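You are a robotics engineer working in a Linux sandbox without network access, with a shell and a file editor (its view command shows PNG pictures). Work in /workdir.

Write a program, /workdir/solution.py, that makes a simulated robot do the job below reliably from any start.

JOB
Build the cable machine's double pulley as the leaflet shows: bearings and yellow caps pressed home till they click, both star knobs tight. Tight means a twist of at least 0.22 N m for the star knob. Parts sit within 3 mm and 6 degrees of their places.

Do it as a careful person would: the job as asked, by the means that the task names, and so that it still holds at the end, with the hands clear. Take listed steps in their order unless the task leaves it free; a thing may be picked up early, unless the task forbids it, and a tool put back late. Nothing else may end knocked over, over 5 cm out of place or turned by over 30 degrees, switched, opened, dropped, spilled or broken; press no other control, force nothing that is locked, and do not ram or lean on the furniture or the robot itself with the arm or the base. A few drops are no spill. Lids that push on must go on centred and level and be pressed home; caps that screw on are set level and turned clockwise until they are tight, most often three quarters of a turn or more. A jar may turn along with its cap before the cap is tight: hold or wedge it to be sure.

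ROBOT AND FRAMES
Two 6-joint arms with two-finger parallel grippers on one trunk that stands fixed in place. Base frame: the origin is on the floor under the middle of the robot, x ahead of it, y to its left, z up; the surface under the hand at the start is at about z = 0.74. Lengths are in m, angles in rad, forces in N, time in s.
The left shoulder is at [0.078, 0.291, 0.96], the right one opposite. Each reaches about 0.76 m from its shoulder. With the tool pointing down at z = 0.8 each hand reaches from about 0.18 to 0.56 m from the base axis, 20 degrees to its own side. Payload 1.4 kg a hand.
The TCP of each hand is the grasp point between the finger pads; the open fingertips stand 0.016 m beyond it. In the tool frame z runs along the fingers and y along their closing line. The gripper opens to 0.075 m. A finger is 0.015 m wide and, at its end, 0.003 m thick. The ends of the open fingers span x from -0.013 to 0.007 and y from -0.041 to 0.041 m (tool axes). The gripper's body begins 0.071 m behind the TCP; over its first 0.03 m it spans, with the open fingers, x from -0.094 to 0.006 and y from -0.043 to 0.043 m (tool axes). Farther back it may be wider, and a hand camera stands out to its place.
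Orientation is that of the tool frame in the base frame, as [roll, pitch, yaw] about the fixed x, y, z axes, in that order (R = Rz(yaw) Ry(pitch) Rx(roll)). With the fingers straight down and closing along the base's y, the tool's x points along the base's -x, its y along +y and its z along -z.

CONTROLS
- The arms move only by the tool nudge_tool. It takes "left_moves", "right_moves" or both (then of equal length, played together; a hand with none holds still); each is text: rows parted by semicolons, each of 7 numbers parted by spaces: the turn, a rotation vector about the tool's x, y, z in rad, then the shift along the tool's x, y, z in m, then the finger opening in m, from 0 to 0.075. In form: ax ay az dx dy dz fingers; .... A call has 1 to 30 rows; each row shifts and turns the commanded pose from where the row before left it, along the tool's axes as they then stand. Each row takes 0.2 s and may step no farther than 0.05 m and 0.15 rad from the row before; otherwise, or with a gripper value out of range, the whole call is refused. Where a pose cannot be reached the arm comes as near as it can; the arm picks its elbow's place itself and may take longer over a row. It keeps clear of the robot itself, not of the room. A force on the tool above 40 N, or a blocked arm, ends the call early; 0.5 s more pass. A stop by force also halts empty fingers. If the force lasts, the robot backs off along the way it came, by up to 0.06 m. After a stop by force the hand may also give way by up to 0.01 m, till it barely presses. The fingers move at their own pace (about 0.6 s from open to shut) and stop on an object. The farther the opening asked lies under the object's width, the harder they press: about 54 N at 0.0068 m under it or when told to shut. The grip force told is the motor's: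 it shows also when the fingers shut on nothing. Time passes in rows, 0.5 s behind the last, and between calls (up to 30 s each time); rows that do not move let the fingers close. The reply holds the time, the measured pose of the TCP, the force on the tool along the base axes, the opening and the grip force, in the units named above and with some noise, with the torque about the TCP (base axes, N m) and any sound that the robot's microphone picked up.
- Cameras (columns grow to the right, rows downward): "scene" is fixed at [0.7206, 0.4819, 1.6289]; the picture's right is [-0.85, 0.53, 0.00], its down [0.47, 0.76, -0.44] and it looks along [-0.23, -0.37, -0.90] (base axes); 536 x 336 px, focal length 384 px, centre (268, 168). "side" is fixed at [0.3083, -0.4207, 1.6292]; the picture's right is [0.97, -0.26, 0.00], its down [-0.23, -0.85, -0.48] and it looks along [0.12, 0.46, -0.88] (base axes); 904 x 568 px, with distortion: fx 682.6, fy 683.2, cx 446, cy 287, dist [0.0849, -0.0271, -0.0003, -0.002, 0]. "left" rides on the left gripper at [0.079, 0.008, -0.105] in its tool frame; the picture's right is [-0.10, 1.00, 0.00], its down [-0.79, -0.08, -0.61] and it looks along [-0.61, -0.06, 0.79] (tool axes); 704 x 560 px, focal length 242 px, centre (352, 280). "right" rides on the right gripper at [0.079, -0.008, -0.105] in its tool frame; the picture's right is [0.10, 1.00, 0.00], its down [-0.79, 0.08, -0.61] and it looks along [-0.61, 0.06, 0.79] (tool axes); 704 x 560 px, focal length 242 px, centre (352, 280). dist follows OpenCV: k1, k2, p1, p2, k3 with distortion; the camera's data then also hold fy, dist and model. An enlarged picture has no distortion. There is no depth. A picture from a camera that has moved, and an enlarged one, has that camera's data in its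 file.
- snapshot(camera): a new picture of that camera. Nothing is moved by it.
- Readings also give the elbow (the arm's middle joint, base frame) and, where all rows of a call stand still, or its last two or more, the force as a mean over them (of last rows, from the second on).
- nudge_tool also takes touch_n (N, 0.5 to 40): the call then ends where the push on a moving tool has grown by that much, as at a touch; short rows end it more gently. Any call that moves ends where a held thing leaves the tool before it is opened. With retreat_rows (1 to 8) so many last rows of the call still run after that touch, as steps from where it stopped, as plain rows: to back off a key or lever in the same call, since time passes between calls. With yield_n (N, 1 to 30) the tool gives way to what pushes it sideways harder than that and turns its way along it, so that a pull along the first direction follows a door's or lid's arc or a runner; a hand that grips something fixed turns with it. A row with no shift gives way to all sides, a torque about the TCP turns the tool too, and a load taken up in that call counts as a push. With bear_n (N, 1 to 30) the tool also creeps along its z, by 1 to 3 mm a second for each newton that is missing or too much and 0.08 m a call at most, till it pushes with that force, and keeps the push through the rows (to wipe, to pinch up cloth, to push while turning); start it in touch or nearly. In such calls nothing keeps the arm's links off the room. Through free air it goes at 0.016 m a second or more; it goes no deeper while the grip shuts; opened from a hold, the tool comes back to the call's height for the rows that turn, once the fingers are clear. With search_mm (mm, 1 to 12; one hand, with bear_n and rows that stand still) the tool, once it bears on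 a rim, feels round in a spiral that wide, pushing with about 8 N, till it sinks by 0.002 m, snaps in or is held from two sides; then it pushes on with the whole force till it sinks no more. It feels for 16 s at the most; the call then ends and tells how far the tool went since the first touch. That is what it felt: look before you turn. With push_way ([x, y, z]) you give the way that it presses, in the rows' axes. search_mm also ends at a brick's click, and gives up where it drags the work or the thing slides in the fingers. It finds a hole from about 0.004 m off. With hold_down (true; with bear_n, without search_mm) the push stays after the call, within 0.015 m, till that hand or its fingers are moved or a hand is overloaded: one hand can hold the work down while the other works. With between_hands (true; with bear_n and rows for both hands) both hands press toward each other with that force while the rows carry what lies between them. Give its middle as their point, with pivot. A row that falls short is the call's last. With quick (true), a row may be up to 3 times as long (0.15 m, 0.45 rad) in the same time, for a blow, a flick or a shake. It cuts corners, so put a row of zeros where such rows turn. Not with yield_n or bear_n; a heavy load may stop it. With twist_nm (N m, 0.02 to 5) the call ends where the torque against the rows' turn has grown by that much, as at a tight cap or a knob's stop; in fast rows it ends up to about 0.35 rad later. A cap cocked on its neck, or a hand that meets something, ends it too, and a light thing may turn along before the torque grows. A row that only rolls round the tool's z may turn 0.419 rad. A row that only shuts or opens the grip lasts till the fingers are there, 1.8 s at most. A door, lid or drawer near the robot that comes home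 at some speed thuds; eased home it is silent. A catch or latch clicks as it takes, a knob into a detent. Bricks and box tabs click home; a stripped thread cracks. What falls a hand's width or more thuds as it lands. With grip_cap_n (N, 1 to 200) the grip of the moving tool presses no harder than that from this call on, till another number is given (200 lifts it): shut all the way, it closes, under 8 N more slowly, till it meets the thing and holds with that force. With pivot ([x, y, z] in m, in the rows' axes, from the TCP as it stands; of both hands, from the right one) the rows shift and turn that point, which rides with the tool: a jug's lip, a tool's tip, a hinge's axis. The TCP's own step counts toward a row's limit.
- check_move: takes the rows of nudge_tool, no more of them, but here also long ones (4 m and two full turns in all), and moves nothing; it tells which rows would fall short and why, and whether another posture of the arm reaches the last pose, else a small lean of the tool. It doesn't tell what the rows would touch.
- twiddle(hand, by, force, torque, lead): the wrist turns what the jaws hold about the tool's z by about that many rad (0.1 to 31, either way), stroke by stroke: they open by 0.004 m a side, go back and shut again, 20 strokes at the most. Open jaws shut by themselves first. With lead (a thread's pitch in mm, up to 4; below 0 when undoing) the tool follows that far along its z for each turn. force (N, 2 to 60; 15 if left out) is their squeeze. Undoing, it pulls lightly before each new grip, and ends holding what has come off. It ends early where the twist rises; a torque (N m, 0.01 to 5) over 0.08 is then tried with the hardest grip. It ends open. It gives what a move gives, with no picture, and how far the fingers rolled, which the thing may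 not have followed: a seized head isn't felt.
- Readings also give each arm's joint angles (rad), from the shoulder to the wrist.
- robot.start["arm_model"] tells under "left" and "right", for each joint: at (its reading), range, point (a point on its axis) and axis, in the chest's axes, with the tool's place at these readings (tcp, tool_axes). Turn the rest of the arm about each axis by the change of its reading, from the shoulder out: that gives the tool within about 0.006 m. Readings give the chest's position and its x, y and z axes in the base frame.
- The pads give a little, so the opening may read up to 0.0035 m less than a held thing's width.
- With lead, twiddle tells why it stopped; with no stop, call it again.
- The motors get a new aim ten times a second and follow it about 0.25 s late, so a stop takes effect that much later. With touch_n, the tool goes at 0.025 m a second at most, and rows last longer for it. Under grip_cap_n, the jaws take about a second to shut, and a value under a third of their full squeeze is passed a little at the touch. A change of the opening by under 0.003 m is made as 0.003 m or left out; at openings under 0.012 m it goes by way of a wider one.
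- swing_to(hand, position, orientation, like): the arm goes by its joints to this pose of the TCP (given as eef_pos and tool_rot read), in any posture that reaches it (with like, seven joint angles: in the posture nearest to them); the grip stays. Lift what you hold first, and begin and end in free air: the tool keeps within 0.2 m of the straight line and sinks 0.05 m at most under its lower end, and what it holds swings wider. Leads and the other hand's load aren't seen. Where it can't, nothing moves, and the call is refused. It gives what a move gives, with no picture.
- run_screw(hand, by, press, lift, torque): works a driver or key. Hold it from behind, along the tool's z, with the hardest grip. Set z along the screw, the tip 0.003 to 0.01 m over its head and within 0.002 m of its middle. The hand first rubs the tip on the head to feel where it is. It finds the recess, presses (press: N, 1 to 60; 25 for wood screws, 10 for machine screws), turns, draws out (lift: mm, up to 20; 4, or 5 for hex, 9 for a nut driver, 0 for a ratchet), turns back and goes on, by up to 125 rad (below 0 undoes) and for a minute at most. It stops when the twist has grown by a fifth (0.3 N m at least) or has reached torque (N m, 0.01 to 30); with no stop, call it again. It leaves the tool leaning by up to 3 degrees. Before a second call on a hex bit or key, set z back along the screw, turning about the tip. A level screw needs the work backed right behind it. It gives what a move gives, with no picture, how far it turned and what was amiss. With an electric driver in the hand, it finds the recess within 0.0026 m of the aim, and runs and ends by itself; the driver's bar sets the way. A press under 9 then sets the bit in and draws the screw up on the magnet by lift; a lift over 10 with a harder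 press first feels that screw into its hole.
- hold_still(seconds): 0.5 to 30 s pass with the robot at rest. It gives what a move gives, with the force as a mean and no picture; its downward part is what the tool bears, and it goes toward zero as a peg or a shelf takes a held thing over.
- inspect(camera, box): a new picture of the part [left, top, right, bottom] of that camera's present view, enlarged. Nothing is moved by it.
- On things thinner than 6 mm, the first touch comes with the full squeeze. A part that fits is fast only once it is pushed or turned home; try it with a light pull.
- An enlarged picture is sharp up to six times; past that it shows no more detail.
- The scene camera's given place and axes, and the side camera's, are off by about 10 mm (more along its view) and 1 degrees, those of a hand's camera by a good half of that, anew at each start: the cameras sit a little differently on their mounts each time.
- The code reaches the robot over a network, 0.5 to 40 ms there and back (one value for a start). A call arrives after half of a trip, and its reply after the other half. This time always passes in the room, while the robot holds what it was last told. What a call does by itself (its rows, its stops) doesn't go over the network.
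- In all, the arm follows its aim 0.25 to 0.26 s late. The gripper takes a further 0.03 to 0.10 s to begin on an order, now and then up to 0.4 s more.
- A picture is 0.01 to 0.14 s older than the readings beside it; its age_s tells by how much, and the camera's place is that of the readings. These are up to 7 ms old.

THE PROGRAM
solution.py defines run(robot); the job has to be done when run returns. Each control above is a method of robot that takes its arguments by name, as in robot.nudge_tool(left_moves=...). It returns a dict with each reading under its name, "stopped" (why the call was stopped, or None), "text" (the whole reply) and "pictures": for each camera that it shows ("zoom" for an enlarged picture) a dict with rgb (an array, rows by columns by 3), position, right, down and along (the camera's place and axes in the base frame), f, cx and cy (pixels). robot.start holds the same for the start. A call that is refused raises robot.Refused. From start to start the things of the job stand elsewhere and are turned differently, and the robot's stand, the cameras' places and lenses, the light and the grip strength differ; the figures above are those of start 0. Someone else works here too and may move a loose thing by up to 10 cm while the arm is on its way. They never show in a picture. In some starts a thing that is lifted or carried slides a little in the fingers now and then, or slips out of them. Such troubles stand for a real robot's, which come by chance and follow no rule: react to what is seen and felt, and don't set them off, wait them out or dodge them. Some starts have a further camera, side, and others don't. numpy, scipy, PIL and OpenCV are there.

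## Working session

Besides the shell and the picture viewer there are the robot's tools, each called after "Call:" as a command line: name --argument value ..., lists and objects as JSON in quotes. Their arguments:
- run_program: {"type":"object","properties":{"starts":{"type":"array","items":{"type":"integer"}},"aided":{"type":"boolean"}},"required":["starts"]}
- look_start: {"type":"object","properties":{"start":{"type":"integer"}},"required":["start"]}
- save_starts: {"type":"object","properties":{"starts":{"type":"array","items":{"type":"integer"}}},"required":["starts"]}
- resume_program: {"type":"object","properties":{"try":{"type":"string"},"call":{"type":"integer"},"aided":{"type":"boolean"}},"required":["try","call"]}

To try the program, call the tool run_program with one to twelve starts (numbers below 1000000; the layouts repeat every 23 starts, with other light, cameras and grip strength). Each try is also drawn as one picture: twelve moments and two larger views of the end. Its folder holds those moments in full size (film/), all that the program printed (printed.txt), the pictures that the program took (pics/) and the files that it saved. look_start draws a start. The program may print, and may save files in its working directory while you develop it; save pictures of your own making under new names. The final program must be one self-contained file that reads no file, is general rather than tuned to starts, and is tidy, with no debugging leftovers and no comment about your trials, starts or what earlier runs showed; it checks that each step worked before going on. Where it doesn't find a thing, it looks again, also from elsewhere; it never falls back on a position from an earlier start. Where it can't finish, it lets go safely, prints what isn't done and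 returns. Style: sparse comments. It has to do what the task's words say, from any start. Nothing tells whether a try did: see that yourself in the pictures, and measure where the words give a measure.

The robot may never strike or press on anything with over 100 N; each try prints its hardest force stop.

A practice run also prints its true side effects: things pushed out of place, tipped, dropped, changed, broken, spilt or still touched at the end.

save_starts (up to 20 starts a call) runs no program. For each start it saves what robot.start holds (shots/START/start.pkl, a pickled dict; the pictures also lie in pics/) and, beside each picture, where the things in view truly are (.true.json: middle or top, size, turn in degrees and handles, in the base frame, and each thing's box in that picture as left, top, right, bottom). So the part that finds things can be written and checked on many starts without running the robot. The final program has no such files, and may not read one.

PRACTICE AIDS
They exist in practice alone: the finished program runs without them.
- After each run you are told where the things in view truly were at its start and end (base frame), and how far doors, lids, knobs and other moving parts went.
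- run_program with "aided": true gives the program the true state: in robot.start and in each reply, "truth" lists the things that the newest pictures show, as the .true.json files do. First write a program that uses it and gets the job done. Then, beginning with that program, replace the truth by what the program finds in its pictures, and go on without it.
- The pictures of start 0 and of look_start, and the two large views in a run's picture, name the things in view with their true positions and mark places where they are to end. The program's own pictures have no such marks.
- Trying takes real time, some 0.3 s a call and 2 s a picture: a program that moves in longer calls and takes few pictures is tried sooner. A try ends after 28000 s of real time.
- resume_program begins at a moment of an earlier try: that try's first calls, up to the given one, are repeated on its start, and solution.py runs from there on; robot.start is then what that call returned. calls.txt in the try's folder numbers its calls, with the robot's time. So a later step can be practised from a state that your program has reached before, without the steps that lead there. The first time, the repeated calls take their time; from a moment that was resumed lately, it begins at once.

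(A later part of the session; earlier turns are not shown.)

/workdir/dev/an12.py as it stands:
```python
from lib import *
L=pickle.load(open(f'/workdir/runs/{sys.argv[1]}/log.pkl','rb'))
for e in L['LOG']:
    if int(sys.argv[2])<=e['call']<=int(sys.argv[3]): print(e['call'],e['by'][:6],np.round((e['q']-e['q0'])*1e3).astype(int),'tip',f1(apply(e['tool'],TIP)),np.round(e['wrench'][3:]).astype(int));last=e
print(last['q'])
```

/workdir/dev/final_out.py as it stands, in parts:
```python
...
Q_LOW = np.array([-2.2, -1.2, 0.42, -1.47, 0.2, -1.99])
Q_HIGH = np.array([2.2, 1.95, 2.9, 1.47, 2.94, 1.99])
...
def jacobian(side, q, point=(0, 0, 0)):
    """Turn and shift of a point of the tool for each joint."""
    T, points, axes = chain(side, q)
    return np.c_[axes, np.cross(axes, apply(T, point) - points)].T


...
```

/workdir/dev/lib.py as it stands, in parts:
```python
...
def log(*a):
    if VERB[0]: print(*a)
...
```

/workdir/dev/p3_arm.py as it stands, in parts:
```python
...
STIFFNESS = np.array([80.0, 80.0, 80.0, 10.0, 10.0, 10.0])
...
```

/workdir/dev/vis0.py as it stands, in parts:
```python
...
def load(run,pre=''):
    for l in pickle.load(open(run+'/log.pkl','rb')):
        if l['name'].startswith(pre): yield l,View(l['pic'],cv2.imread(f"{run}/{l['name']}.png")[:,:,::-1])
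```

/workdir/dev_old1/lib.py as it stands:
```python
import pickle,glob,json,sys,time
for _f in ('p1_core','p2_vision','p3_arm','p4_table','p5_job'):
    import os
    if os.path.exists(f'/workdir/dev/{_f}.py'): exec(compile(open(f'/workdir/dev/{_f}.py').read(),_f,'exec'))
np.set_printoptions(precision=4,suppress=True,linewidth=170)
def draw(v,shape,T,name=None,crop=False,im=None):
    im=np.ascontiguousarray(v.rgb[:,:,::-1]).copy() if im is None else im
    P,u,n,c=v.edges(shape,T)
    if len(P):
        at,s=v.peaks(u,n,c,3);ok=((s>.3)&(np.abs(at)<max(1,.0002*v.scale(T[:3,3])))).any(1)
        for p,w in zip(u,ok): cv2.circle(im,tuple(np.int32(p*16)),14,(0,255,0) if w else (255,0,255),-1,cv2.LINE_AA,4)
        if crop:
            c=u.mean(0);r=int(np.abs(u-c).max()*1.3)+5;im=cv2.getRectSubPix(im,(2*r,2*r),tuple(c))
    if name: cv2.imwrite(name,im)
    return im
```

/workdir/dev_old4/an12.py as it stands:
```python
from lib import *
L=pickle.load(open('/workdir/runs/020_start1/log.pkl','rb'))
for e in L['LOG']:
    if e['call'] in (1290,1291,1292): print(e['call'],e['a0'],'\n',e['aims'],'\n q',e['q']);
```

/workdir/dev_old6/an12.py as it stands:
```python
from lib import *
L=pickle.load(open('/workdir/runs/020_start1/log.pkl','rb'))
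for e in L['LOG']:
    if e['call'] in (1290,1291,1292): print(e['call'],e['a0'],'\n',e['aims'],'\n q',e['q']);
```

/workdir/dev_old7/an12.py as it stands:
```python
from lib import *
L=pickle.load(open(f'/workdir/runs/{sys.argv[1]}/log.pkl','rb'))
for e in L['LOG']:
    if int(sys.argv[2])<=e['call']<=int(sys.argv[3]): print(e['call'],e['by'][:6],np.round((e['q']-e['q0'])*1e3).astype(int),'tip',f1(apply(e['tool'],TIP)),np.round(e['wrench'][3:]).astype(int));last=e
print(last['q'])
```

```bash
cd /workdir/dev; python3 an12.py 030_start281 259 283;python3 an12.py 030_start304 345 362; python3 an12.py 030_start281 655 661;  awk -F/ '$1>=217 && $1<=250' ../runs/030_start319/out.txt | cut -c1-120
```

```text
259 follow [  2 -19 -14  16   0  -8] tip [215.3 340.4 759.3] [2 0 0]
261 pulse [  0  12  21 -12   0   5] tip [206.6 342.3 756.5] [-2  1 -1]
262 pulse [  1   0 -18   0   0  -1] tip [213.9 340.4 755.9] [ 1  0 -1]
263 pulse [ 0  1 13  0  0  0] tip [208.7 341.7 756.3] [0 1 0]
264 pulse [-1  0  0 -7  0  0] tip [209.9 341.4 755.2] [0 0 0]
265 follow [  1  21 -15 -27   0   1] tip [216.9 339.6 747.9] [ 1 -1  2]
266 pulse [ 1  0  1 -1  0  0] tip [216.8 339.5 747.8] [2 1 4]
267 pulse [0 0 0 0 1 0] tip [216.8 339.7 747.8] [ 2 -1  3]
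268 pulse [ 2  0  0  0  1 -1] tip [216.9 339.6 747.9] [0 0 4]
269 pulse [-1  1 -1  1  0  0] tip [216.8 339.8 747.9] [ 1 -1  4]
270 pulse [ 1  6 -5  5  1  0] tip [216.8 339.8 747.9] [ 4 -2  6]
271 pulse [ 3  5 -5  5  1  0] tip [216.9 339.4 747.9] [ 3 -1  6]
272 pulse [  4  20 -19  19   6   0] tip [217.3 339.6 747.9] [ 3 -1  4]
273 pulse [  3  11 -11  12   3   1] tip [217.5 339.5 748.0] [1 1 3]
274 pulse [  7  17 -14  16   7   4] tip [217.4 339.5 748.1] [ 1 -3  4]
275 pulse [  9  17 -14  16  11   5] tip [217.5 339.8 748.4] [ 2 -3  3]
276 pulse [ 3  9 -7  8  4  1] tip [217.4 340.0 748.4] [ 1 -1  4]
277 pulse [  3  14 -12  15   6   0] tip [217.5 340.4 748.8] [ 2 -3  5]
278 pulse [ 2  9 -9 11  2  0] tip [217.4 340.5 749.0] [ 3 -2  4]
279 pulse [  3   9 -10  11   2   2] tip [217.7 340.2 749.3] [ 1 -2  6]
280 follow [  5  21 -27  45  12  15] tip [217.0 340.9 753.6] [ 1 -3 18]
281 follow [ 16  31 -36  65  22  26] tip [215.8 341.3 760.4] [ 2 -5 23]
282 relax [ 3 -2 -7  0  4  0] tip [219.4 340.4 760.5] [ 2 -1  2]
283 set_op [-2  0  0  0  0  1] tip [219.3 340.7 760.5] [ 2  0 -1]
[ 0.2994  0.8552  2.0349  0.9967  1.9598 -0.4574]
345 pulse [1 0 0 8 0 0] tip [212.2 347.7 757.2] [-1  1  0]
346 follow [ -1  29 -27 -30   0   0] tip [222.9 345.6 748.1] [ 2 -1  1]
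347 pulse [ 2 -6  7 -7  1  2] tip [222.8 345.4 748.1] [ 1 -1  4]
348 pulse [  2  13 -14  15   1   0] tip [222.9 345.2 748.2] [ 4 -1  5]
349 pulse [ -3 -28  31 -33  -1   0] tip [222.4 345.6 748.1] [-2  1  2]
350 pulse [  2  16 -18  18   2  -1] tip [223.4 345.4 748.2] [ 5 -2  4]
351 pulse [  0  22 -23  25   0   0] tip [223.6 345.3 748.0] [ 3 -1  4]
352 pulse [  1  23 -24  26   1  -1] tip [223.6 345.3 748.0] [ 5 -2  4]
353 pulse [  3  21 -18  20   7   0] tip [223.1 346.1 748.1] [ 2 -4  2]
354 pulse [  1  14 -16  19   1   0] tip [223.2 346.1 748.6] [ 2 -2  4]
355 pulse [  2  16 -18  21   1   0] tip [223.3 346.0 749.0] [ 4 -3  4]
356 pulse [  6  22 -21  24   5   0] tip [223.3 346.0 749.3] [ 4 -3  4]
357 pulse [  6  19 -18  21   7   0] tip [223.4 346.1 749.7] [ 4 -4  5]
358 pulse [ 3  7 -8 12  2 11] tip [223.1 345.6 750.7] [ 0 -3  8]
359 pulse [  2   8 -12  19   3   8] tip [223.0 345.4 752.4] [ 0 -2  9]
360 pulse [  3   8 -12  16   5   9] tip [223.5 345.3 753.9] [ 1 -3  9]
361 follow [ 11  23 -27  47  21  17] tip [223.2 346.3 759.1] [ 0 -5 18]
362 follow [ 19  36 -36  65  37  27] tip [223.3 348.1 766.6] [ 4 -6 24]
[ 0.2716  0.8925  1.9827  1.0639  1.9882 -0.4661]
655 pulse [  0  11 -10   5  10   0] tip [639.8 288.3 770.8] [-8  1 -1]
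656 pulse [ 1 13  2 18 -2 -1] tip [632.4 287.8 761.7] [-2  1  0]
657 pulse [ -1  -2 -20   3   0   0] tip [637.7 288.2 768.8] [-6  1 -1]
658 follow [  0  19 -10   3   2   0] tip [636.2 288.6 761.0] [-6  1 -1]
659 relax [  0   0 -23   2   0   0] tip [642.4 288.4 768.3] [-6  0  0]
660 set_op [-1  0  1 -1 -2  0] tip [642.3 288.6 768.1] [-2  1  0]
661 set_op [0 0 0 0 0 0] tip [642.3 288.7 768.1] [-1 -1  0]
[ 0.0316  1.2163  0.7328  0.7486  1.6141 -0.0036]
217/49 plate left q 0.80 n 273 [-0.3 -0.9 -1.2 -0.9 0.0 -0.6]
217/49 mounted bearing q 0.15 n 20 [0.0 -0.7 39.9] [1.6 -0.1 1000.0]
217/49 PICK bearing left yaw 15 tilt 24 [497.5 411.3 740.0]
220/50 thing bearing q 0.96 n 127 [1.9 1.4 12.0 -1.2 -0.8 -2.3] [496.3 410.6 737.7]
222/51 thing bearing q 0.98 n 129 [1.9 0.8 -1.8 0.4 -0.3 -0.4] [496.7 410.3 737.3]
226/51 short [0.9]
226/51 at [-2.5 -1.6 0.9]
228/51 grip w 28.4 f 50
230/52 load bearing q 0.88 n 112 [-7.0 -0.2 2.7 -0.6 -0.0 0.5] w 28.4
230/52 THREAD bearing -0.041 cost 0.34 yaw 0 [3.5 -0.0 18.6] [-407.1 -4.0 -913.4]
232/53 plate left q 0.85 n 238 [0.4 -2.4 1.7 0.7 0.6 0.3]
233/54 load bearing q 0.90 n 115 [0.6 3.2 -0.2 -0.1 -0.0 0.1] w 28.4
233/54 post q 0.62 n 35 [0.1 0.1 0.0]
235/55 plate left q 0.86 n 178 [-0.1 1.2 -0.2 0.0 -0.0 -0.5]
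237/56 plate left q 0.90 n 193 [0.4 -0.8 0.5 0.1 0.2 0.1]
237/56 aligned [0.0 0.0 -0.4] [0.1 0.1 0.9 1.8] [0.4 0.6 1.2]
238/56 dipped [0.2 -0.7 -2.7]
239/56 felt [0.9 -1.9 -7.5] [ 0.  -0.3  0. ]
240/56 sunk [0.7 -0.1 24.0] [-1.1 -0.3 -0.9]
241/56 sunk [1.7 -0.7 8.6] [-1.9  1.1  3.5]
242/56 sunk [2.0 -0.7 8.1] [-2.6  2.6  6.6]
243/56 felt [2.0 -0.8 8.4] [-1.8  1.2  4.9]
247/57 plate left q 0.79 n 253 [-0.4 2.1 -2.5 -1.7 -0.7 0.0]
247/57 mounted bearing q 0.58 n 61 [0.0 0.0 0.9] [1.7 -4.3 1000.0]
249/58 plate left q 0.86 n 265 [-0.1 -1.3 2.8 0.5 0.0 -0.2]
```

```bash
cd /workdir/dev; cat > an13.py <<'E'
from lib import *
def offs(l):
    J=jacobian(l['side'],l['q']);return (-J.T@l['wrench']/STIFFNESS-(np.clip(l['aims'][-1],Q_LOW-.055,Q_HIGH+.055)-l['q']))
if __name__=='__main__':
  L=pickle.load(open(f'/workdir/runs/{sys.argv[1]}/log.pkl','rb'))['LOG']
  for l in L:
    if int(sys.argv[2])<=l['call']<=int(sys.argv[3]):
        print(l['call'],l['side'][0],l['by'][:6],'q2 %.3f minaim %.3f'%(l['q'][2],l['aims'][:,2].min()),'lead',((l['aims'][-1]-l['q'])*1e3).round().astype(int),'off',(offs(l)*1e3).round().astype(int))
E
python3 an13.py 030_start281 640 664;  python3 an13.py 030_start281 536 555
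```

```text
640 l follow q2 2.024 minaim 2.006 lead [ -1   4 -15   9  -3  -4] off [  5 -14   3 -51   0  11]
641 l follow q2 2.019 minaim 1.994 lead [-1  4 -7 -3 -3 -2] off [-1  2 13 15  4  6]
642 l relax q2 2.019 minaim 2.015 lead [ 0 -3 -4 -2  0  0] off [  3   3   3  -2 -10   3]
643 l set_op q2 2.019 minaim 2.015 lead [ 0 -3 -4 -2  0  0] off [ 1  2  6 20 -3 -3]
644 l follow q2 1.950 minaim 1.919 lead [  2   6 -12   8   0   0] off [  1  -8   6 -40  -8   4]
647 l follow q2 0.711 minaim 0.633 lead [  0 -12  -6  -3   3   7] off [   4   -4  -15 -128  -13   -4]
649 l follow q2 0.791 minaim 0.750 lead [  0   2 -16   4  -2   1] off [  2 -14   3 -79  -1   2]
651 l follow q2 0.789 minaim 0.805 lead [  0 -27  16 -16   1  -4] off [ -4  24 -19   5   6  -5]
652 l pulse q2 0.784 minaim 0.784 lead [  0 -17   1  -1   0  -2] off [-3 16  2 34  2  3]
653 l pulse q2 0.770 minaim 0.779 lead [  0 -16  10 -21   0  -1] off [ -7  11 -12  24  18  -5]
654 l pulse q2 0.792 minaim 0.807 lead [-1 -1 15 -9 -1 -1] off [ 4  6 -6 68 -4  1]
655 l pulse q2 0.782 minaim 0.788 lead [ 0 -3  6  2 -4 -1] off [   9  -17  -34 -184  -15    6]
656 l pulse q2 0.784 minaim 0.778 lead [ -1 -12  -6  -8   2   0] off [  6   7   0 -31 -15   4]
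657 l pulse q2 0.765 minaim 0.780 lead [  1 -12  15  -6   0  -1] off [   4   -7  -38 -126  -12    4]
658 l follow q2 0.755 minaim 0.760 lead [ 0 -9  5 -5 -2 -1] off [   4  -11  -30 -142   -4    0]
659 l relax q2 0.732 minaim 0.750 lead [ 0 -6 19 -5  0 -1] off [   0   -7  -39 -142   -4    3]
660 l set_op q2 0.733 minaim 0.750 lead [ 1 -5 18 -4  2  0] off [  5  -2 -26 -44 -17   4]
661 l set_op q2 0.733 minaim 0.750 lead [ 1 -5 18 -4  2  0] off [ -7   3 -21 -17  12  -3]
662 l follow q2 0.573 minaim 0.533 lead [  2   4 -22  23  -2   1] off [ -6  -8  20 -30  14  -1]
664 l follow q2 1.614 minaim 0.606 lead [  1  -4   2  -5   3 -17] off [ -1   4  -5 -12  -4  15]
538 l follow q2 0.847 minaim 0.791 lead [ -1 -11   5 -14   1  -1] off [ 2 15  2 65 -7  0]
540 l follow q2 0.487 minaim 0.481 lead [ 1 -3 15 -7  3 -1] off [  -4  -14  -37 -166    6   -2]
542 l follow q2 0.576 minaim 0.564 lead [  4  -3 -12   4   0   7] off [-3 10 24 92 -2 -2]
544 l follow q2 0.555 minaim 0.514 lead [ -2   2 -23  12   1  -3] off [-2 -8 23 13 10 -3]
546 l pulse q2 0.588 minaim 0.531 lead [  8  47 -44  10   1   2] off [-10 -40  47 -15   6  -2]
547 l pulse q2 0.567 minaim 0.517 lead [ -4 -11 -23  -3   0  -1] off [ -1  26  41 122  13   1]
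548 l pulse q2 0.560 minaim 0.560 lead [ 0 -4  1 -2  2  0] off [-5 -1 -3  1 12 -2]
549 l follow q2 0.538 minaim 0.457 lead [  3  16 -62  12   6  -2] off [ -6  -5  79 126   6  -2]
550 l pulse q2 0.522 minaim 0.439 lead [  2  14 -47  10   0  -1] off [  2 -20  41 -54  -7   0]
551 l pulse q2 0.521 minaim 0.513 lead [ 0  0 -8  8  2 -1] off [   1  -11   -5 -104   -5    2]
552 l follow q2 0.506 minaim 0.513 lead [ 1  6  6  6  2 -1] off [-5  2  5 86  7 -2]
553 l follow q2 0.403 minaim 0.498 lead [  1 -41  95 -30  -1  -1] off [ -1  43 -91  68   2   3]
554 l relax q2 0.311 minaim 0.394 lead [  1 -21  83 -36   2  -1] off [  0  24 -85 -10  -5   2]
555 l set_op q2 0.302 minaim 0.394 lead [  1 -21  92 -39   2  -1] off [  7  23 -93  14 -20   6]
```

```bash
cd /workdir/dev; ls; wc -l p*.py; cat mk.sh; cat hooks.py; cat e6.py; cat rep.sh; cat cp.py
```

```text
an1.py
an10.py
an11.py
an12.py
an13.py
an2.py
an3.py
an4.py
an5.py
an6.py
an7.py
an8.py
an9.py
base0.py
cal1.pkl
cal1.py
cal2.py
cal3.py
cal4.pkl
cal4.py
cal5.py
cal6.py
calf.py
cp.py
dk.py
e1.py
e2.py
e3.py
e4.py
e5.py
e6.py
e7.py
ed.py
final.py
final_out.py
fix26.py
fix27.py
fix28.py
hooks.py
kin0.py
lay.py
lf.py
lib.py
mk.sh
mont.py
old_p5.txt
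p1_core.py
p2_vision.py
p3_arm.py
p4_table.py
p5_job.py
plot.py
rep.sh
rp1.py
rp2.py
rp3.py
rp4.py
rp5.py
rp6.py
rp7.py
rp8.py
rp9.py
sh.py
st1.py
st10.py
st11.py
st12.py
st2.py
st3.py
st4.py
st5.py
st6.py
st7.py
st8.py
st9.py
t1.py
t10.py
t11.py
t12.py
t13.py
t14.py
t15.py
t16.py
t17.py
t18.py
t19.py
t2.py
t20.py
t21.py
t22.py
t23.py
t24.py
t25.py
t26.py
t27.py
t28.py
t29.py
t3.py
t30.py
t31.py
t32.py
t33.py
t4.py
t5.py
t6.py
t7.py
t8.py
t9.py
vis0.py
x1.py
   185 p1_core.py
   327 p2_vision.py
   287 p3_arm.py
   283 p4_table.py
   976 p5_job.py
    21 plot.py
  2079 total
#!/bin/bash
# mk.sh [experiment files]: builds solution.py
cd /workdir/dev; cat $(ls p[1-9]_*.py) "$@" > ../solution.py; python3 -m py_compile ../solution.py && wc -l ../solution.py


# ================= development hooks
import pickle, time, sys, re, base64, traceback
np.set_printoptions(precision=4, suppress=True, linewidth=170)
LOG = []; PICS = []; CALLS = [0]; T0 = time.time()
def f1(v, k=1e3): return '[' + ' '.join('%.1f' % x for x in np.ravel(v) * k) + ']'
_out = open('out.txt', 'w')
def log(*a):
    print('%d/%d' % (CALLS[0], len(PICS)), *a, file=_out); _out.flush()
class Counting:
    def __init__(s, r): s.r = r; s.start = r.start; s.Refused = r.Refused; s.time = 0
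    def __getattr__(s, k):
        def f(**kw):
            try: r = getattr(s.r, k)(**kw)
            except s.Refused as e: log('   ! REFUSED', k, str(e)[:200]); raise
            finally: CALLS[0] += 1
            s.time = r.get('time', s.time)
            if k in ('nudge_tool', 'swing_to', 'twiddle'):
                extra = [l for l in r['text'].split('\n') if not re.match(r'(time|chest|stops so far|(left|right)(_| joints allow))', l)]
                if extra: log('   !', ' | '.join(extra)[:260])
            return r
        return f
_play = Arm.play
def _logged(self, aims, openings=None, **o):
    q0, a0 = self.q.copy(), self.aim.copy()
    try: _play(self, aims, openings, **o)
    finally:
        LOG.append(dict(side=self.side, q0=q0, a0=a0, aims=np.array(aims), q=self.q.copy(), w=self.width, g=self.opening, wrench=self.wrench, by=sys._getframe(1).f_code.co_name, call=CALLS[0], tool=self.tool()))
Arm.play = _logged
_photograph = photograph
def photograph(robot, camera, T, at=None, zoom=1.0):
    v = _photograph(robot, camera, T, at, zoom); v.no = len(PICS)
    PICS.append(dict(side=camera, f=v.f, centre=v.centre, T=v.T, fits=[], call=CALLS[0]))
    cv2.imwrite('v%03d.jpg' % v.no, v.rgb[:, :, ::-1], [1, 97])
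    return v
_panorama = panorama
def panorama(robot, camera, T, n):
    v = _panorama(robot, camera, T, n); v.no = len(PICS)
    PICS.append(dict(side=camera, f=v.f, centre=v.centre, T=v.T, fits=[], call=CALLS[0], panorama=n))
    cv2.imwrite('v%03d.jpg' % v.no, v.rgb[:, :, ::-1], [1, 97])
    return v
_assembly = assembly
def assembly(mounted, hiding=()):
    s = _assembly(mounted, hiding); s.__name__ = 'assembly'; s.parts = [[(p.kind.name, p.T) for p in g] for g in (mounted, hiding)]
    return s
_fit = View.fit
_names = lambda solids: next((k.name for k in NAMES.values() if k.solids is solids), None)
def _fitted(self, shape, T, sigma, reaches, prior=None, slack=0.2 * MM):
    m = _fit(self, shape, T, sigma, reaches, prior, slack)
    if hasattr(self, 'no'): PICS[self.no]['fits'].append(dict(shape=shape.__name__, parts=getattr(shape, 'parts', None), T0=T, T=m.T, quality=m.quality, count=m.count, sigma=sigma, reaches=reaches, screens=[(T, _names(s)) for T, s in self.screens], cam=self.T, hand=self.hand))
    return m
View.fit = _fitted
NAMES = {'axle spacer': SPACER, 'cable sheave': SHEAVE, 'ball bearing': BEARING, 'guard sleeve': SLEEVE, 'star knob': KNOB, 'post cap': CAP, 'cover plate': COVER, 'axle plate': PLATE}
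class _Pickler(pickle.Pickler):
    def persistent_id(s, o):
        if isinstance(o, Kind): return ('kind', o.name)
        if isinstance(o, Counting): return ('robot', 0)
        if isinstance(o, type) and globals().get(o.__name__) is o and o.__module__ == Job.__module__: return ('class', o.__name__)
def checkpoint(job):
    log('CHECKPOINT', len(job.mounted), 'sim %.0f real %.0f cpu %.0f' % (job.robot.time, time.time() - T0, time.process_time()))
    with open('cp%04d.pkl' % CALLS[0], 'wb') as f: _Pickler(f).dump((CALLS[0], job, job.robot.start['pictures']))
    dump()
def restore(robot, paths):
    class U(pickle.Unpickler):
        def persistent_load(s, p): return robot if p[0] == 'robot' else globals()[p[1]] if p[0] == 'class' else next(k for k in NAMES.values() if k.name == p[1])
    options = [U(open(p, 'rb')).load() for p in paths]
    CALLS[0], job, pictures = min(options, key=lambda o: sum(norm(fk(a.side, a.q)[:3, 3] - robot.start[a.side + '_eef_pos']) for a in o[1].arms))
    robot.start = dict(robot.start, pictures=pictures)
    return job
def dump(): pickle.dump(dict(LOG=LOG, PICS=PICS), open('log.pkl', 'wb'))
def from_truth(job):
    T = job.robot.snapshot(camera='scene')['truth'] + job.robot.start['truth']; out = []
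    for t in T:
        k = NAMES[t['name']]; c = t['centre']
        if not any(o.kind is k and norm(o.T[:2, 3] - c[:2]) < .005 for o in out):
            out.append(Thing(k, on_table(c[0], c[1], np.radians(t['yaw']) if k in (PLATE, COVER, KNOB) else 0, .014 if k is COVER else 0)))
    job.plate = [o for o in out if o.kind is PLATE][0]; job.loose = [o for o in out if o.kind is not PLATE]
RESUME=[]
STEP_SET={}
def run(robot):
  robot=Counting(robot)
  try:
    sel=STEP_SET.get(round(robot.start['left_eef_pos'][0],2))
    if sel:
        STEPS[:]=[STEPS[i] for i in sel]+[s for i,s in enumerate(STEPS) if i not in sel]
        _m=Job.mount
        def m(s,*a):
            if len(s.mounted)>=len(sel): s.finish();raise KeyError('enough')
            _m(s,*a)
        Job.mount=m
    if RESUME:
        job=restore(robot,RESUME)
        try:
            for step in STEPS[len(job.mounted):]: checkpoint(job);job.mount(*step)
        except Failed as e: log('FAILED',e)
    else: job=Job(robot)
    work(job,robot)
    log('END',len(job.mounted),'sim %.0f real %.0f cpu %.0f' % (robot.time, time.time() - T0, time.process_time()))
  except Exception:
    log('CRASH',traceback.format_exc()[-1200:]);print('CRASH')
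  finally: dump()
for d in /workdir/runs/$1_*; do echo == ${d##*/} clicks $(grep -c "heard: snap" $d/out.txt); grep "FAILED\|CRASH\|blocked\|   ! [^hs]\|thud\|crack\|force on" $d/out.txt | sed 's/; the commanded pose is now the measured one//; s/approached as far as the arm can: //' | cut -c1-170; done
from lib import *
class Dummy:
    pass
def loadcp(p):
    class U(pickle.Unpickler):
        def persistent_load(s,p): return Dummy() if p[0]=='robot' else globals()[p[1]] if p[0]=='class' else KINDS.get(p[1]) or {'leaflet':LEAFLET,'blocks':BLOCKS}[p[1]]
    return U(open(p,'rb')).load()[1]
```

```bash
cd /workdir/dev; cat p4_table.py
```

```text
# ---------------------------------------------------------------- things

def column(r, z0, z1, x=0.0):
    a = np.linspace(0, 2 * np.pi, max(10, int(r * 1200)), endpoint=False)
    return np.array([[x + r * np.cos(t), r * np.sin(t), z] for t in a for z in np.linspace(z1, z0, 2 + int((z1 - z0) / 0.007))])


def sheet(z):
    return np.array([[x * HALF_LENGTH, y * HALF_WIDTH, z] for x in np.linspace(-1, 1, 32) for y in np.linspace(-1, 1, 5)])


def squares(radius, step):
    a = np.arange(-radius, radius + step / 2, step)
    return np.array([[x, y, 0] for x in a for y in a])


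class Kind:
    """A kind of part: its edge model, its number, its size in mm, where it is gripped and its weight in N."""

    def __init__(self, name, shape, count, radius, height, grip_height, width=None, weight=0.0, points=None):
        self.name, self.shape, self.count, self.weight = name, shape, count, weight
        self.radius, self.height = radius * MM, height * MM
        self.grip_height, self.width = grip_height * MM, (width or 2 * radius) * MM
        self.points = column(self.radius, 0, self.height) if points is None else points
        self.solids = shape(UP)[1]

    def poses(self, T):
        """T and the turns of it that may fit better."""
        return turned(T, 0.53, 0.13) if self is KNOB else turned(T, 0.1, 0.03) if self is COVER else [T]


SPACER = Kind('spacer', spacer_shape, 4, 9.5, 8, 0)
SHEAVE = Kind('sheave', sheave_shape, 2, 29, 18, 0, weight=0.5)
BEARING = Kind('bearing', bearing_shape, 2, 15, 9, 0, weight=0.3)
SLEEVE = Kind('sleeve', sleeve_shape, 3, 8, 35, 22)
KNOB = Kind('star knob', knob_shape, 2, 19.8, 24, 12.5, 39, 0.3)
CAP = Kind('cap', cap_shape, 3, 7.45, 13.5, 2)
COVER = Kind('cover plate', cover_shape, 1, 96, 5, 0, 56, 3.9, sheet(5 * MM))
PLATE = Kind('axle plate', plate_shape, 1, 96, 60, 36, 8, 4.4, np.vstack(
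    [sheet(PLATE_TOP)] + [column(5 * MM, 0, AXLE_TOP, x) for x in AXLES] + [column(4 * MM, 0, POST_TOP, x) for x in POSTS]))
LEAFLET = Kind('leaflet', leaflet_shape, 1, 210, 259, 0, points=np.array(
    [up * LEAFLET_TOP + [0, y, 0] for up in np.linspace(0, 1, 21) for y in np.linspace(-0.21, 0.21, 29)]))
BLOCKS = Kind('blocks', cover_shape, 1, 96, 14, 0, points=sheet(14 * MM))

# The leaflet's steps: the part, its post, and the height of its underside when it is home.
STEPS = [(kind, x, seat * MM) for kind, posts, seat in (
    (SPACER, AXLES, 4), (SHEAVE, AXLES, 12), (BEARING, AXLES, 21), (SPACER, AXLES, 30), (SLEEVE, POSTS, 4),
    (COVER, (0.0,), 39), (KNOB, AXLES, 44), (CAP, POSTS, 44)) for x in posts]


class Thing:
    def __init__(self, kind, T, propped=False):
        self.kind, self.T, self.propped, self.confirmed = kind, T, propped, False

    def points(self):
        return apply(self.T, self.kind.points)


def assembly(mounted, hiding=()):
    """The axle plate's shape with the parts on it; those on top add their edges, the hiding ones never."""
    def shape(eye):
        edges, solids = plate_shape(eye)
        for part in (*mounted, *hiding):
            back = inv(part.T)
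            solids += [lambda P, margin, back=back, contains=contains: contains(apply(back, P), margin)
                       for contains in part.kind.solids]
            if part in mounted and part.kind in (COVER, KNOB, CAP):
                own = part.kind.shape(apply(back, eye))[0]
                E = np.vstack(own[:-len(AXLES + POSTS)]) if part.kind is COVER else np.vstack(own)[::4]
                edges.append(np.c_[apply(part.T, E[:, :3]), E[:, 3:6] @ back[:3, :3], E[:, 6:9] @ back[:3, :3], E[:, 9:]])
        return edges, solids
    return shape


LENS = np.array([0.084, 0.0, -0.111])
HULL = np.array([LENS, TIP, *product((-0.094, -0.044, 0.006), (-0.046, 0.046), (-0.071, -0.12, -0.17)),
                 *product((-0.044, 0.006), (-0.046, 0.046), (-0.03,))])


def off_deck(P):
    """How far a place on the table is from the robot's deck."""
    return np.maximum(P[..., 0] - 0.17, np.abs(P[..., 1]) - 0.43)


def deck_room(T):
    """Room between the hand and the zone round the robot's deck that it keeps out of."""
    P = apply(T, HULL)
    out = np.c_[P[:, 0] - 0.17, np.abs(P[:, 1]) - 0.43, P[:, 2] - 0.86]
    return np.min(norm(np.maximum(out, 0)) + np.minimum(out.max(1), 0) - 0.028 * (np.arange(len(P)) == 0)) - 0.014


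def clearance(T, opening, obstacles):
    """Room between the hand with its camera and the obstacle points, the deck and, for its rear, the table."""
    P = apply(inv(T), obstacles[norm(obstacles - T[:3, 3]) < 0.3])
    return min(hand_distance(P, opening).min(initial=1), norm(P - LENS).min(initial=1) - 0.028, deck_room(T),
               apply(T, LENS)[2] - TABLE - 0.02, apply(T, HULL[2:])[:, 2].min() - TABLE - 0.008)


def motor_room(side, q, obstacles):
    """Room round the motor that stands out from the wrist."""
    _, points, axes = chain(side, q)
    return norm(obstacles - points[4] - 0.07 * SIGN[side] * axes[4]).min(initial=1) - 0.048


def strain(q):
    """The cost of working with the elbow nearly straight."""
    return 3 * max(0.0, 1.0 - q[2])


def gripping(point, yaw, tilt, reach_in=None):
    """The tool pose with the fingers' low corner level with a point and their pads beside it."""
    R, back = facing(yaw, tilt), max(0.0, -np.sin(tilt))
    reach_in = 0.0048 * np.cos(2 * tilt) + 0.01 * back if reach_in is None else reach_in
    return pose(R, point - rz(yaw) @ [reach_in, 0, -0.01 * back] - R @ TIP)


class Grasp:
    """A way to grip a thing; yaw counts from the thing's own heading."""

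    def __init__(self, arm, thing, yaw, tilt):
        self.arm, self.thing, self.yaw, self.tilt = arm, thing, yaw, tilt
        kind = thing.kind
        self.by_holes = kind is COVER and abs(np.sin(yaw)) > 0.7
        self.width, self.height = (0.0713, 0.001) if self.by_holes else (kind.width, kind.grip_height - 0.005 * thing.propped)
        if kind is SHEAVE and tilt > 0.7:
            self.height = 0.005
        self.over = kind.height - self.height + 0.007
        self.gape = min(OPEN, self.width + 0.012)

    def tool(self, lift=0.0, T=None):
        T = self.thing.T if T is None else T
        return gripping(T[:3, 3] + UP * (self.height + lift), heading(T) + self.yaw, self.tilt)

    def landing(self):
        """The grasp when the thing is put down: off its blocks, a flat hand has to rise for its camera to clear the table."""
        return Grasp(self.arm, self.thing, self.yaw, self.tilt - 0.11) if self.thing.propped and self.tilt > 0.8 else self

    def short(self):
        """How far the fingertips still are above their place."""
        return apply(self.arm.tool(), TIP)[2] - apply(self.tool(), TIP)[2]

    def cost(self, obstacles, T=None, least_bend=0.0):
        """How awkward this grip is with the thing at T; infinite where it cannot be made."""
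        low, high = self.tool(0, T), self.tool(0.035, T)
        q = self.arm.solve(low, 0.05)
        if q is None or q[2] < least_bend or self.arm.solve(high, 0.02) is None:
            return np.inf
        room = min(clearance(low, self.width, obstacles), clearance(low, self.gape, obstacles),
                   clearance(high, self.gape, obstacles), motor_room(self.arm.side, q, obstacles))
        if room < 0.003:
            return np.inf
        return 0.4 * abs(q[5]) + abs(self.tilt - 0.35) + 150 * max(0.0, 0.013 - room) + strain(q)


# How far a part on the table may seem turned and shifted to a camera that is well or roughly known.
RESTING = [0.008, 0.008, 0.3, 0.02, 0.02, 0.006]
ROUGH = [0.02, 0.02, 0.3, 0.03, 0.03, 0.02]


def locate(view, shape, poses, shifts, step, sigma):
    """The best fit of a shape among these poses and their shifts, which lie a step apart."""
    scores = np.array([view.search(shape, T, shifts, step) for T in poses])
    i, j = np.unravel_index(scores.argmax(), scores.shape)
    return view.fit(shape, shifted(poses[i], shifts[j]), sigma, [2.5 * step, 0.0012, 0.0006, 0.0004])


def turned(T, span, step):
    """T turned about the upright through it, in steps up to a span either way."""
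    return [changed(T, np.r_[0, 0, k * step, 0, 0, 0]) for k in range(-int(span / step), int(span / step) + 1)]


# ---------------------------------------------------------------- finding things

class Ground:
    """A view laid flat on the table, with the places that have the table's tint."""
    CELL, LEVEL = 0.002, 0.008
    X, Y = np.arange(-0.1, 1.0, CELL), np.arange(-1.0, 1.0, CELL)
    # How each kind stands out (in brightness, redness, yellowness), by how much at least, at what height, and its bore.
    LOOKS = {SHEAVE: ((-1, 0, -1), 0.1, 0.012, 0.016), SLEEVE: ((0, -1, -1), 0.15, 0.019, 0),
             CAP: ((0, 0, 1), 0.1, 0.008, 0), KNOB: ((-1, 0, -1), 0.1, 0.018, 0),
             BEARING: ((0, 2, -1), 0.08, 0.009, 0.007), SPACER: ((1, 0, -0.5), 0.05, 0.008, 0.0055)}

    def __init__(self, view):
        self.view = view
        x, y = np.meshgrid(self.X, self.Y, indexing='ij')
        self.cells = np.dstack([x, y, np.full_like(x, TABLE + self.LEVEL)])
        r, g, b = cv2.split(np.log(sample(cv2.GaussianBlur(view.rgb, (0, 0), 1), view.project(self.cells)) + np.float32(8)))
        self.colour = cv2.merge([(r + g + b) / 3, r - g, g - b])
        shown = view.shows(self.cells) & (norm(self.cells - view.T[:3, 3]) < 2.2 * (view.T[2, 3] - TABLE))
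        self.near = np.min([norm(self.cells[..., :2] - at[:2]) for at in SHOULDER.values()], axis=0) < 0.76
        self.near &= off_deck(self.cells) > 0.01
        middle = self.colour[shown & self.near]
        warmth = middle[:, 1] + middle[:, 2]
        self.tint = np.median(middle[warmth > np.percentile(warmth, 80) - 0.08], axis=0)
        self.colour = (self.colour - self.tint) * shown[..., None]
        self.top = shown & (norm(self.colour[..., 1:]) < 0.1) & (self.colour[..., 0] > -1)

    @classmethod
    def cell(cls, P):
        return tuple(np.clip(np.round((P[..., k] - axis[0]) / cls.CELL).astype(int), 0, len(axis) - 1)
                     for k, axis in enumerate((cls.X, cls.Y)))

    def response(self, look, distance, reach, sectors=1):
        """How well a patch, given by the distance from its edge, stands out from the table on nearly all sides."""
        a = np.arange(-int(reach / self.CELL), int(reach / self.CELL) + 1) * self.CELL
        x, y = np.meshgrid(a, a, indexing='ij')
        d, sector = distance(x, y), (np.arctan2(y, x) + 4) // (2 * np.pi / sectors) % sectors

        def mean(image, where):
            return cv2.filter2D(np.float32(image), -1, np.float32(where / where.sum()))

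        image, on_top = self.colour @ np.float32(look), mean(self.top, (d > 0.008) & (d < 0.024)) > 0.35
        contrast = [mean(image, (d < 0) & (sector == k)) - mean(image, (d > 0.002) & (d < 0.01) & (sector == k))
                    for k in range(sectors)]
        return np.sort(contrast, axis=0)[sectors // 6] * (on_top & self.near)

    def best_spots(self, response, least, radius, known):
        """The peaks of a response, strongest first, that no known thing accounts for."""
        size = 2 * int(radius / self.CELL) + 1
        peaks = (response >= cv2.dilate(response, np.ones((size, size), np.uint8))) & (response > least)
        return sorted(map(tuple, np.argwhere(peaks & ~self.taken(known, 2))), key=lambda spot: -response[spot])

    def taken(self, things, border):
        """The cells that show these things."""
        mask = np.zeros(self.top.shape, np.uint8)
        for thing in things:
            image = np.array([self.view.along_ray(p, self.LEVEL) for p in thing.points()])
            hull = cv2.convexHull(np.int32(self.cell(image)).T[:, ::-1].copy())
            cv2.fillConvexPoly(mask, hull, 1)
            cv2.polylines(mask, [hull], True, 1, 2 * border + 1)
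        return mask > 0

    def slabs(self, shape, height, red_height, known, like=0.0):
        """Good fits of a plate's shape at the red patches, with headings near a given one."""
        def slab_at(yaw):
            c, s = np.cos(yaw), np.sin(yaw)
            return lambda x, y: np.maximum(np.abs(c * x + s * y) - HALF_LENGTH, np.abs(c * y - s * x) - HALF_WIDTH)

        yaws, matches = like + np.radians(np.arange(-90, 90, 6)), []
        responses = np.array([self.response((0, 1, 0), slab_at(yaw), 0.125) for yaw in yaws])
        for spot in self.best_spots(responses.max(0), 0.1, 0.03, known)[:4]:
            yaw = yaws[responses[:, spot[0], spot[1]].argmax()]
            T = on_table(*self.view.along_ray(self.cells[spot], red_height)[:2], yaw, height)
            match = locate(self.view, shape, turned(T, 0.11, 0.025), squares(0.026, 0.002), 0.002, ROUGH)
            log('   slab', f1(match.T[:2, 3]), 'r %.2f q %.2f n %d' % (responses.max(0)[spot], match.quality, match.count))
            if match.quality > 0.45 and match.count > 60:
                matches.append(match)
        return matches

    def leaflet(self, cover):
        """The leaflet, which stands behind the cover."""
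        yaw = heading(cover.T) + np.pi / 2
        yaw += np.pi * (rz(yaw)[:2, 0] @ cover.T[:2, 3] < 0)
        poses = turned(on_table(*cover.T[:2, 3], yaw) @ pose(p=(0.12, 0, 0)), 0.3, 0.02)
        shifts = np.array([[x, y, 0] for x in np.arange(-0.12, 0.14, 0.004) for y in np.arange(-0.28, 0.28, 0.004)]) @ rz(yaw).T
        match = locate(self.view, leaflet_shape, poses, shifts, 0.004, [0.03, 0.03, 0.1, 0.02, 0.02, 0.008])
        log('   leaflet', f1(change(match.T, cover.T)), 'q %.2f n %d' % (match.quality, match.count))
        return [Thing(LEAFLET, match.T)] if match.quality > 0.7 else []

    def small_things(self, counts, known, least_quality):
        """So many small parts of each kind at the most, besides the known things."""
        found = []
        for kind, (look, least, height, bore) in self.LOOKS.items():
            if not counts.get(kind):
                continue
            middle, matches = (kind.radius + (bore or -kind.radius)) / 2, []
            response = self.response(look, lambda x, y: np.abs(np.hypot(x, y) - middle) + middle - kind.radius,
                                     kind.radius + 0.025, 6)
            for spot in self.best_spots(response, least, kind.radius + 0.004, known + found)[:counts[kind] + 10]:
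                poses = kind.poses(on_table(*self.view.along_ray(self.cells[spot], height)[:2]))
                match = locate(self.view, kind.shape, poses, squares(0.006 + 0.3 * kind.height, 0.001), 0.001, RESTING)
                if match.quality > 0.4: log('   cand', kind.name, f1(match.T[:2, 3]), 'r %.2f q %.2f n %d' % (response[spot], match.quality, match.count))
                if match.quality > least_quality and match.count > 35:
                    T = self.view.level(match.T if kind is KNOB else pose(p=match.T[:3, 3]))
                    matches.append((match.quality + min(0.6, response[spot]), Thing(kind, T)))
            for score, thing in sorted(matches, key=lambda entry: -entry[0]):
                alike = [other for other in known + found if other.kind is kind]
                if (score > 0.8 and sum(other.kind is kind for other in found) < counts[kind]
                        and all(norm(other.T[:2, 3] - thing.T[:2, 3]) > (0.015 if other in found else 0.03) for other in alike)):
                    found.append(thing)
        return found
```

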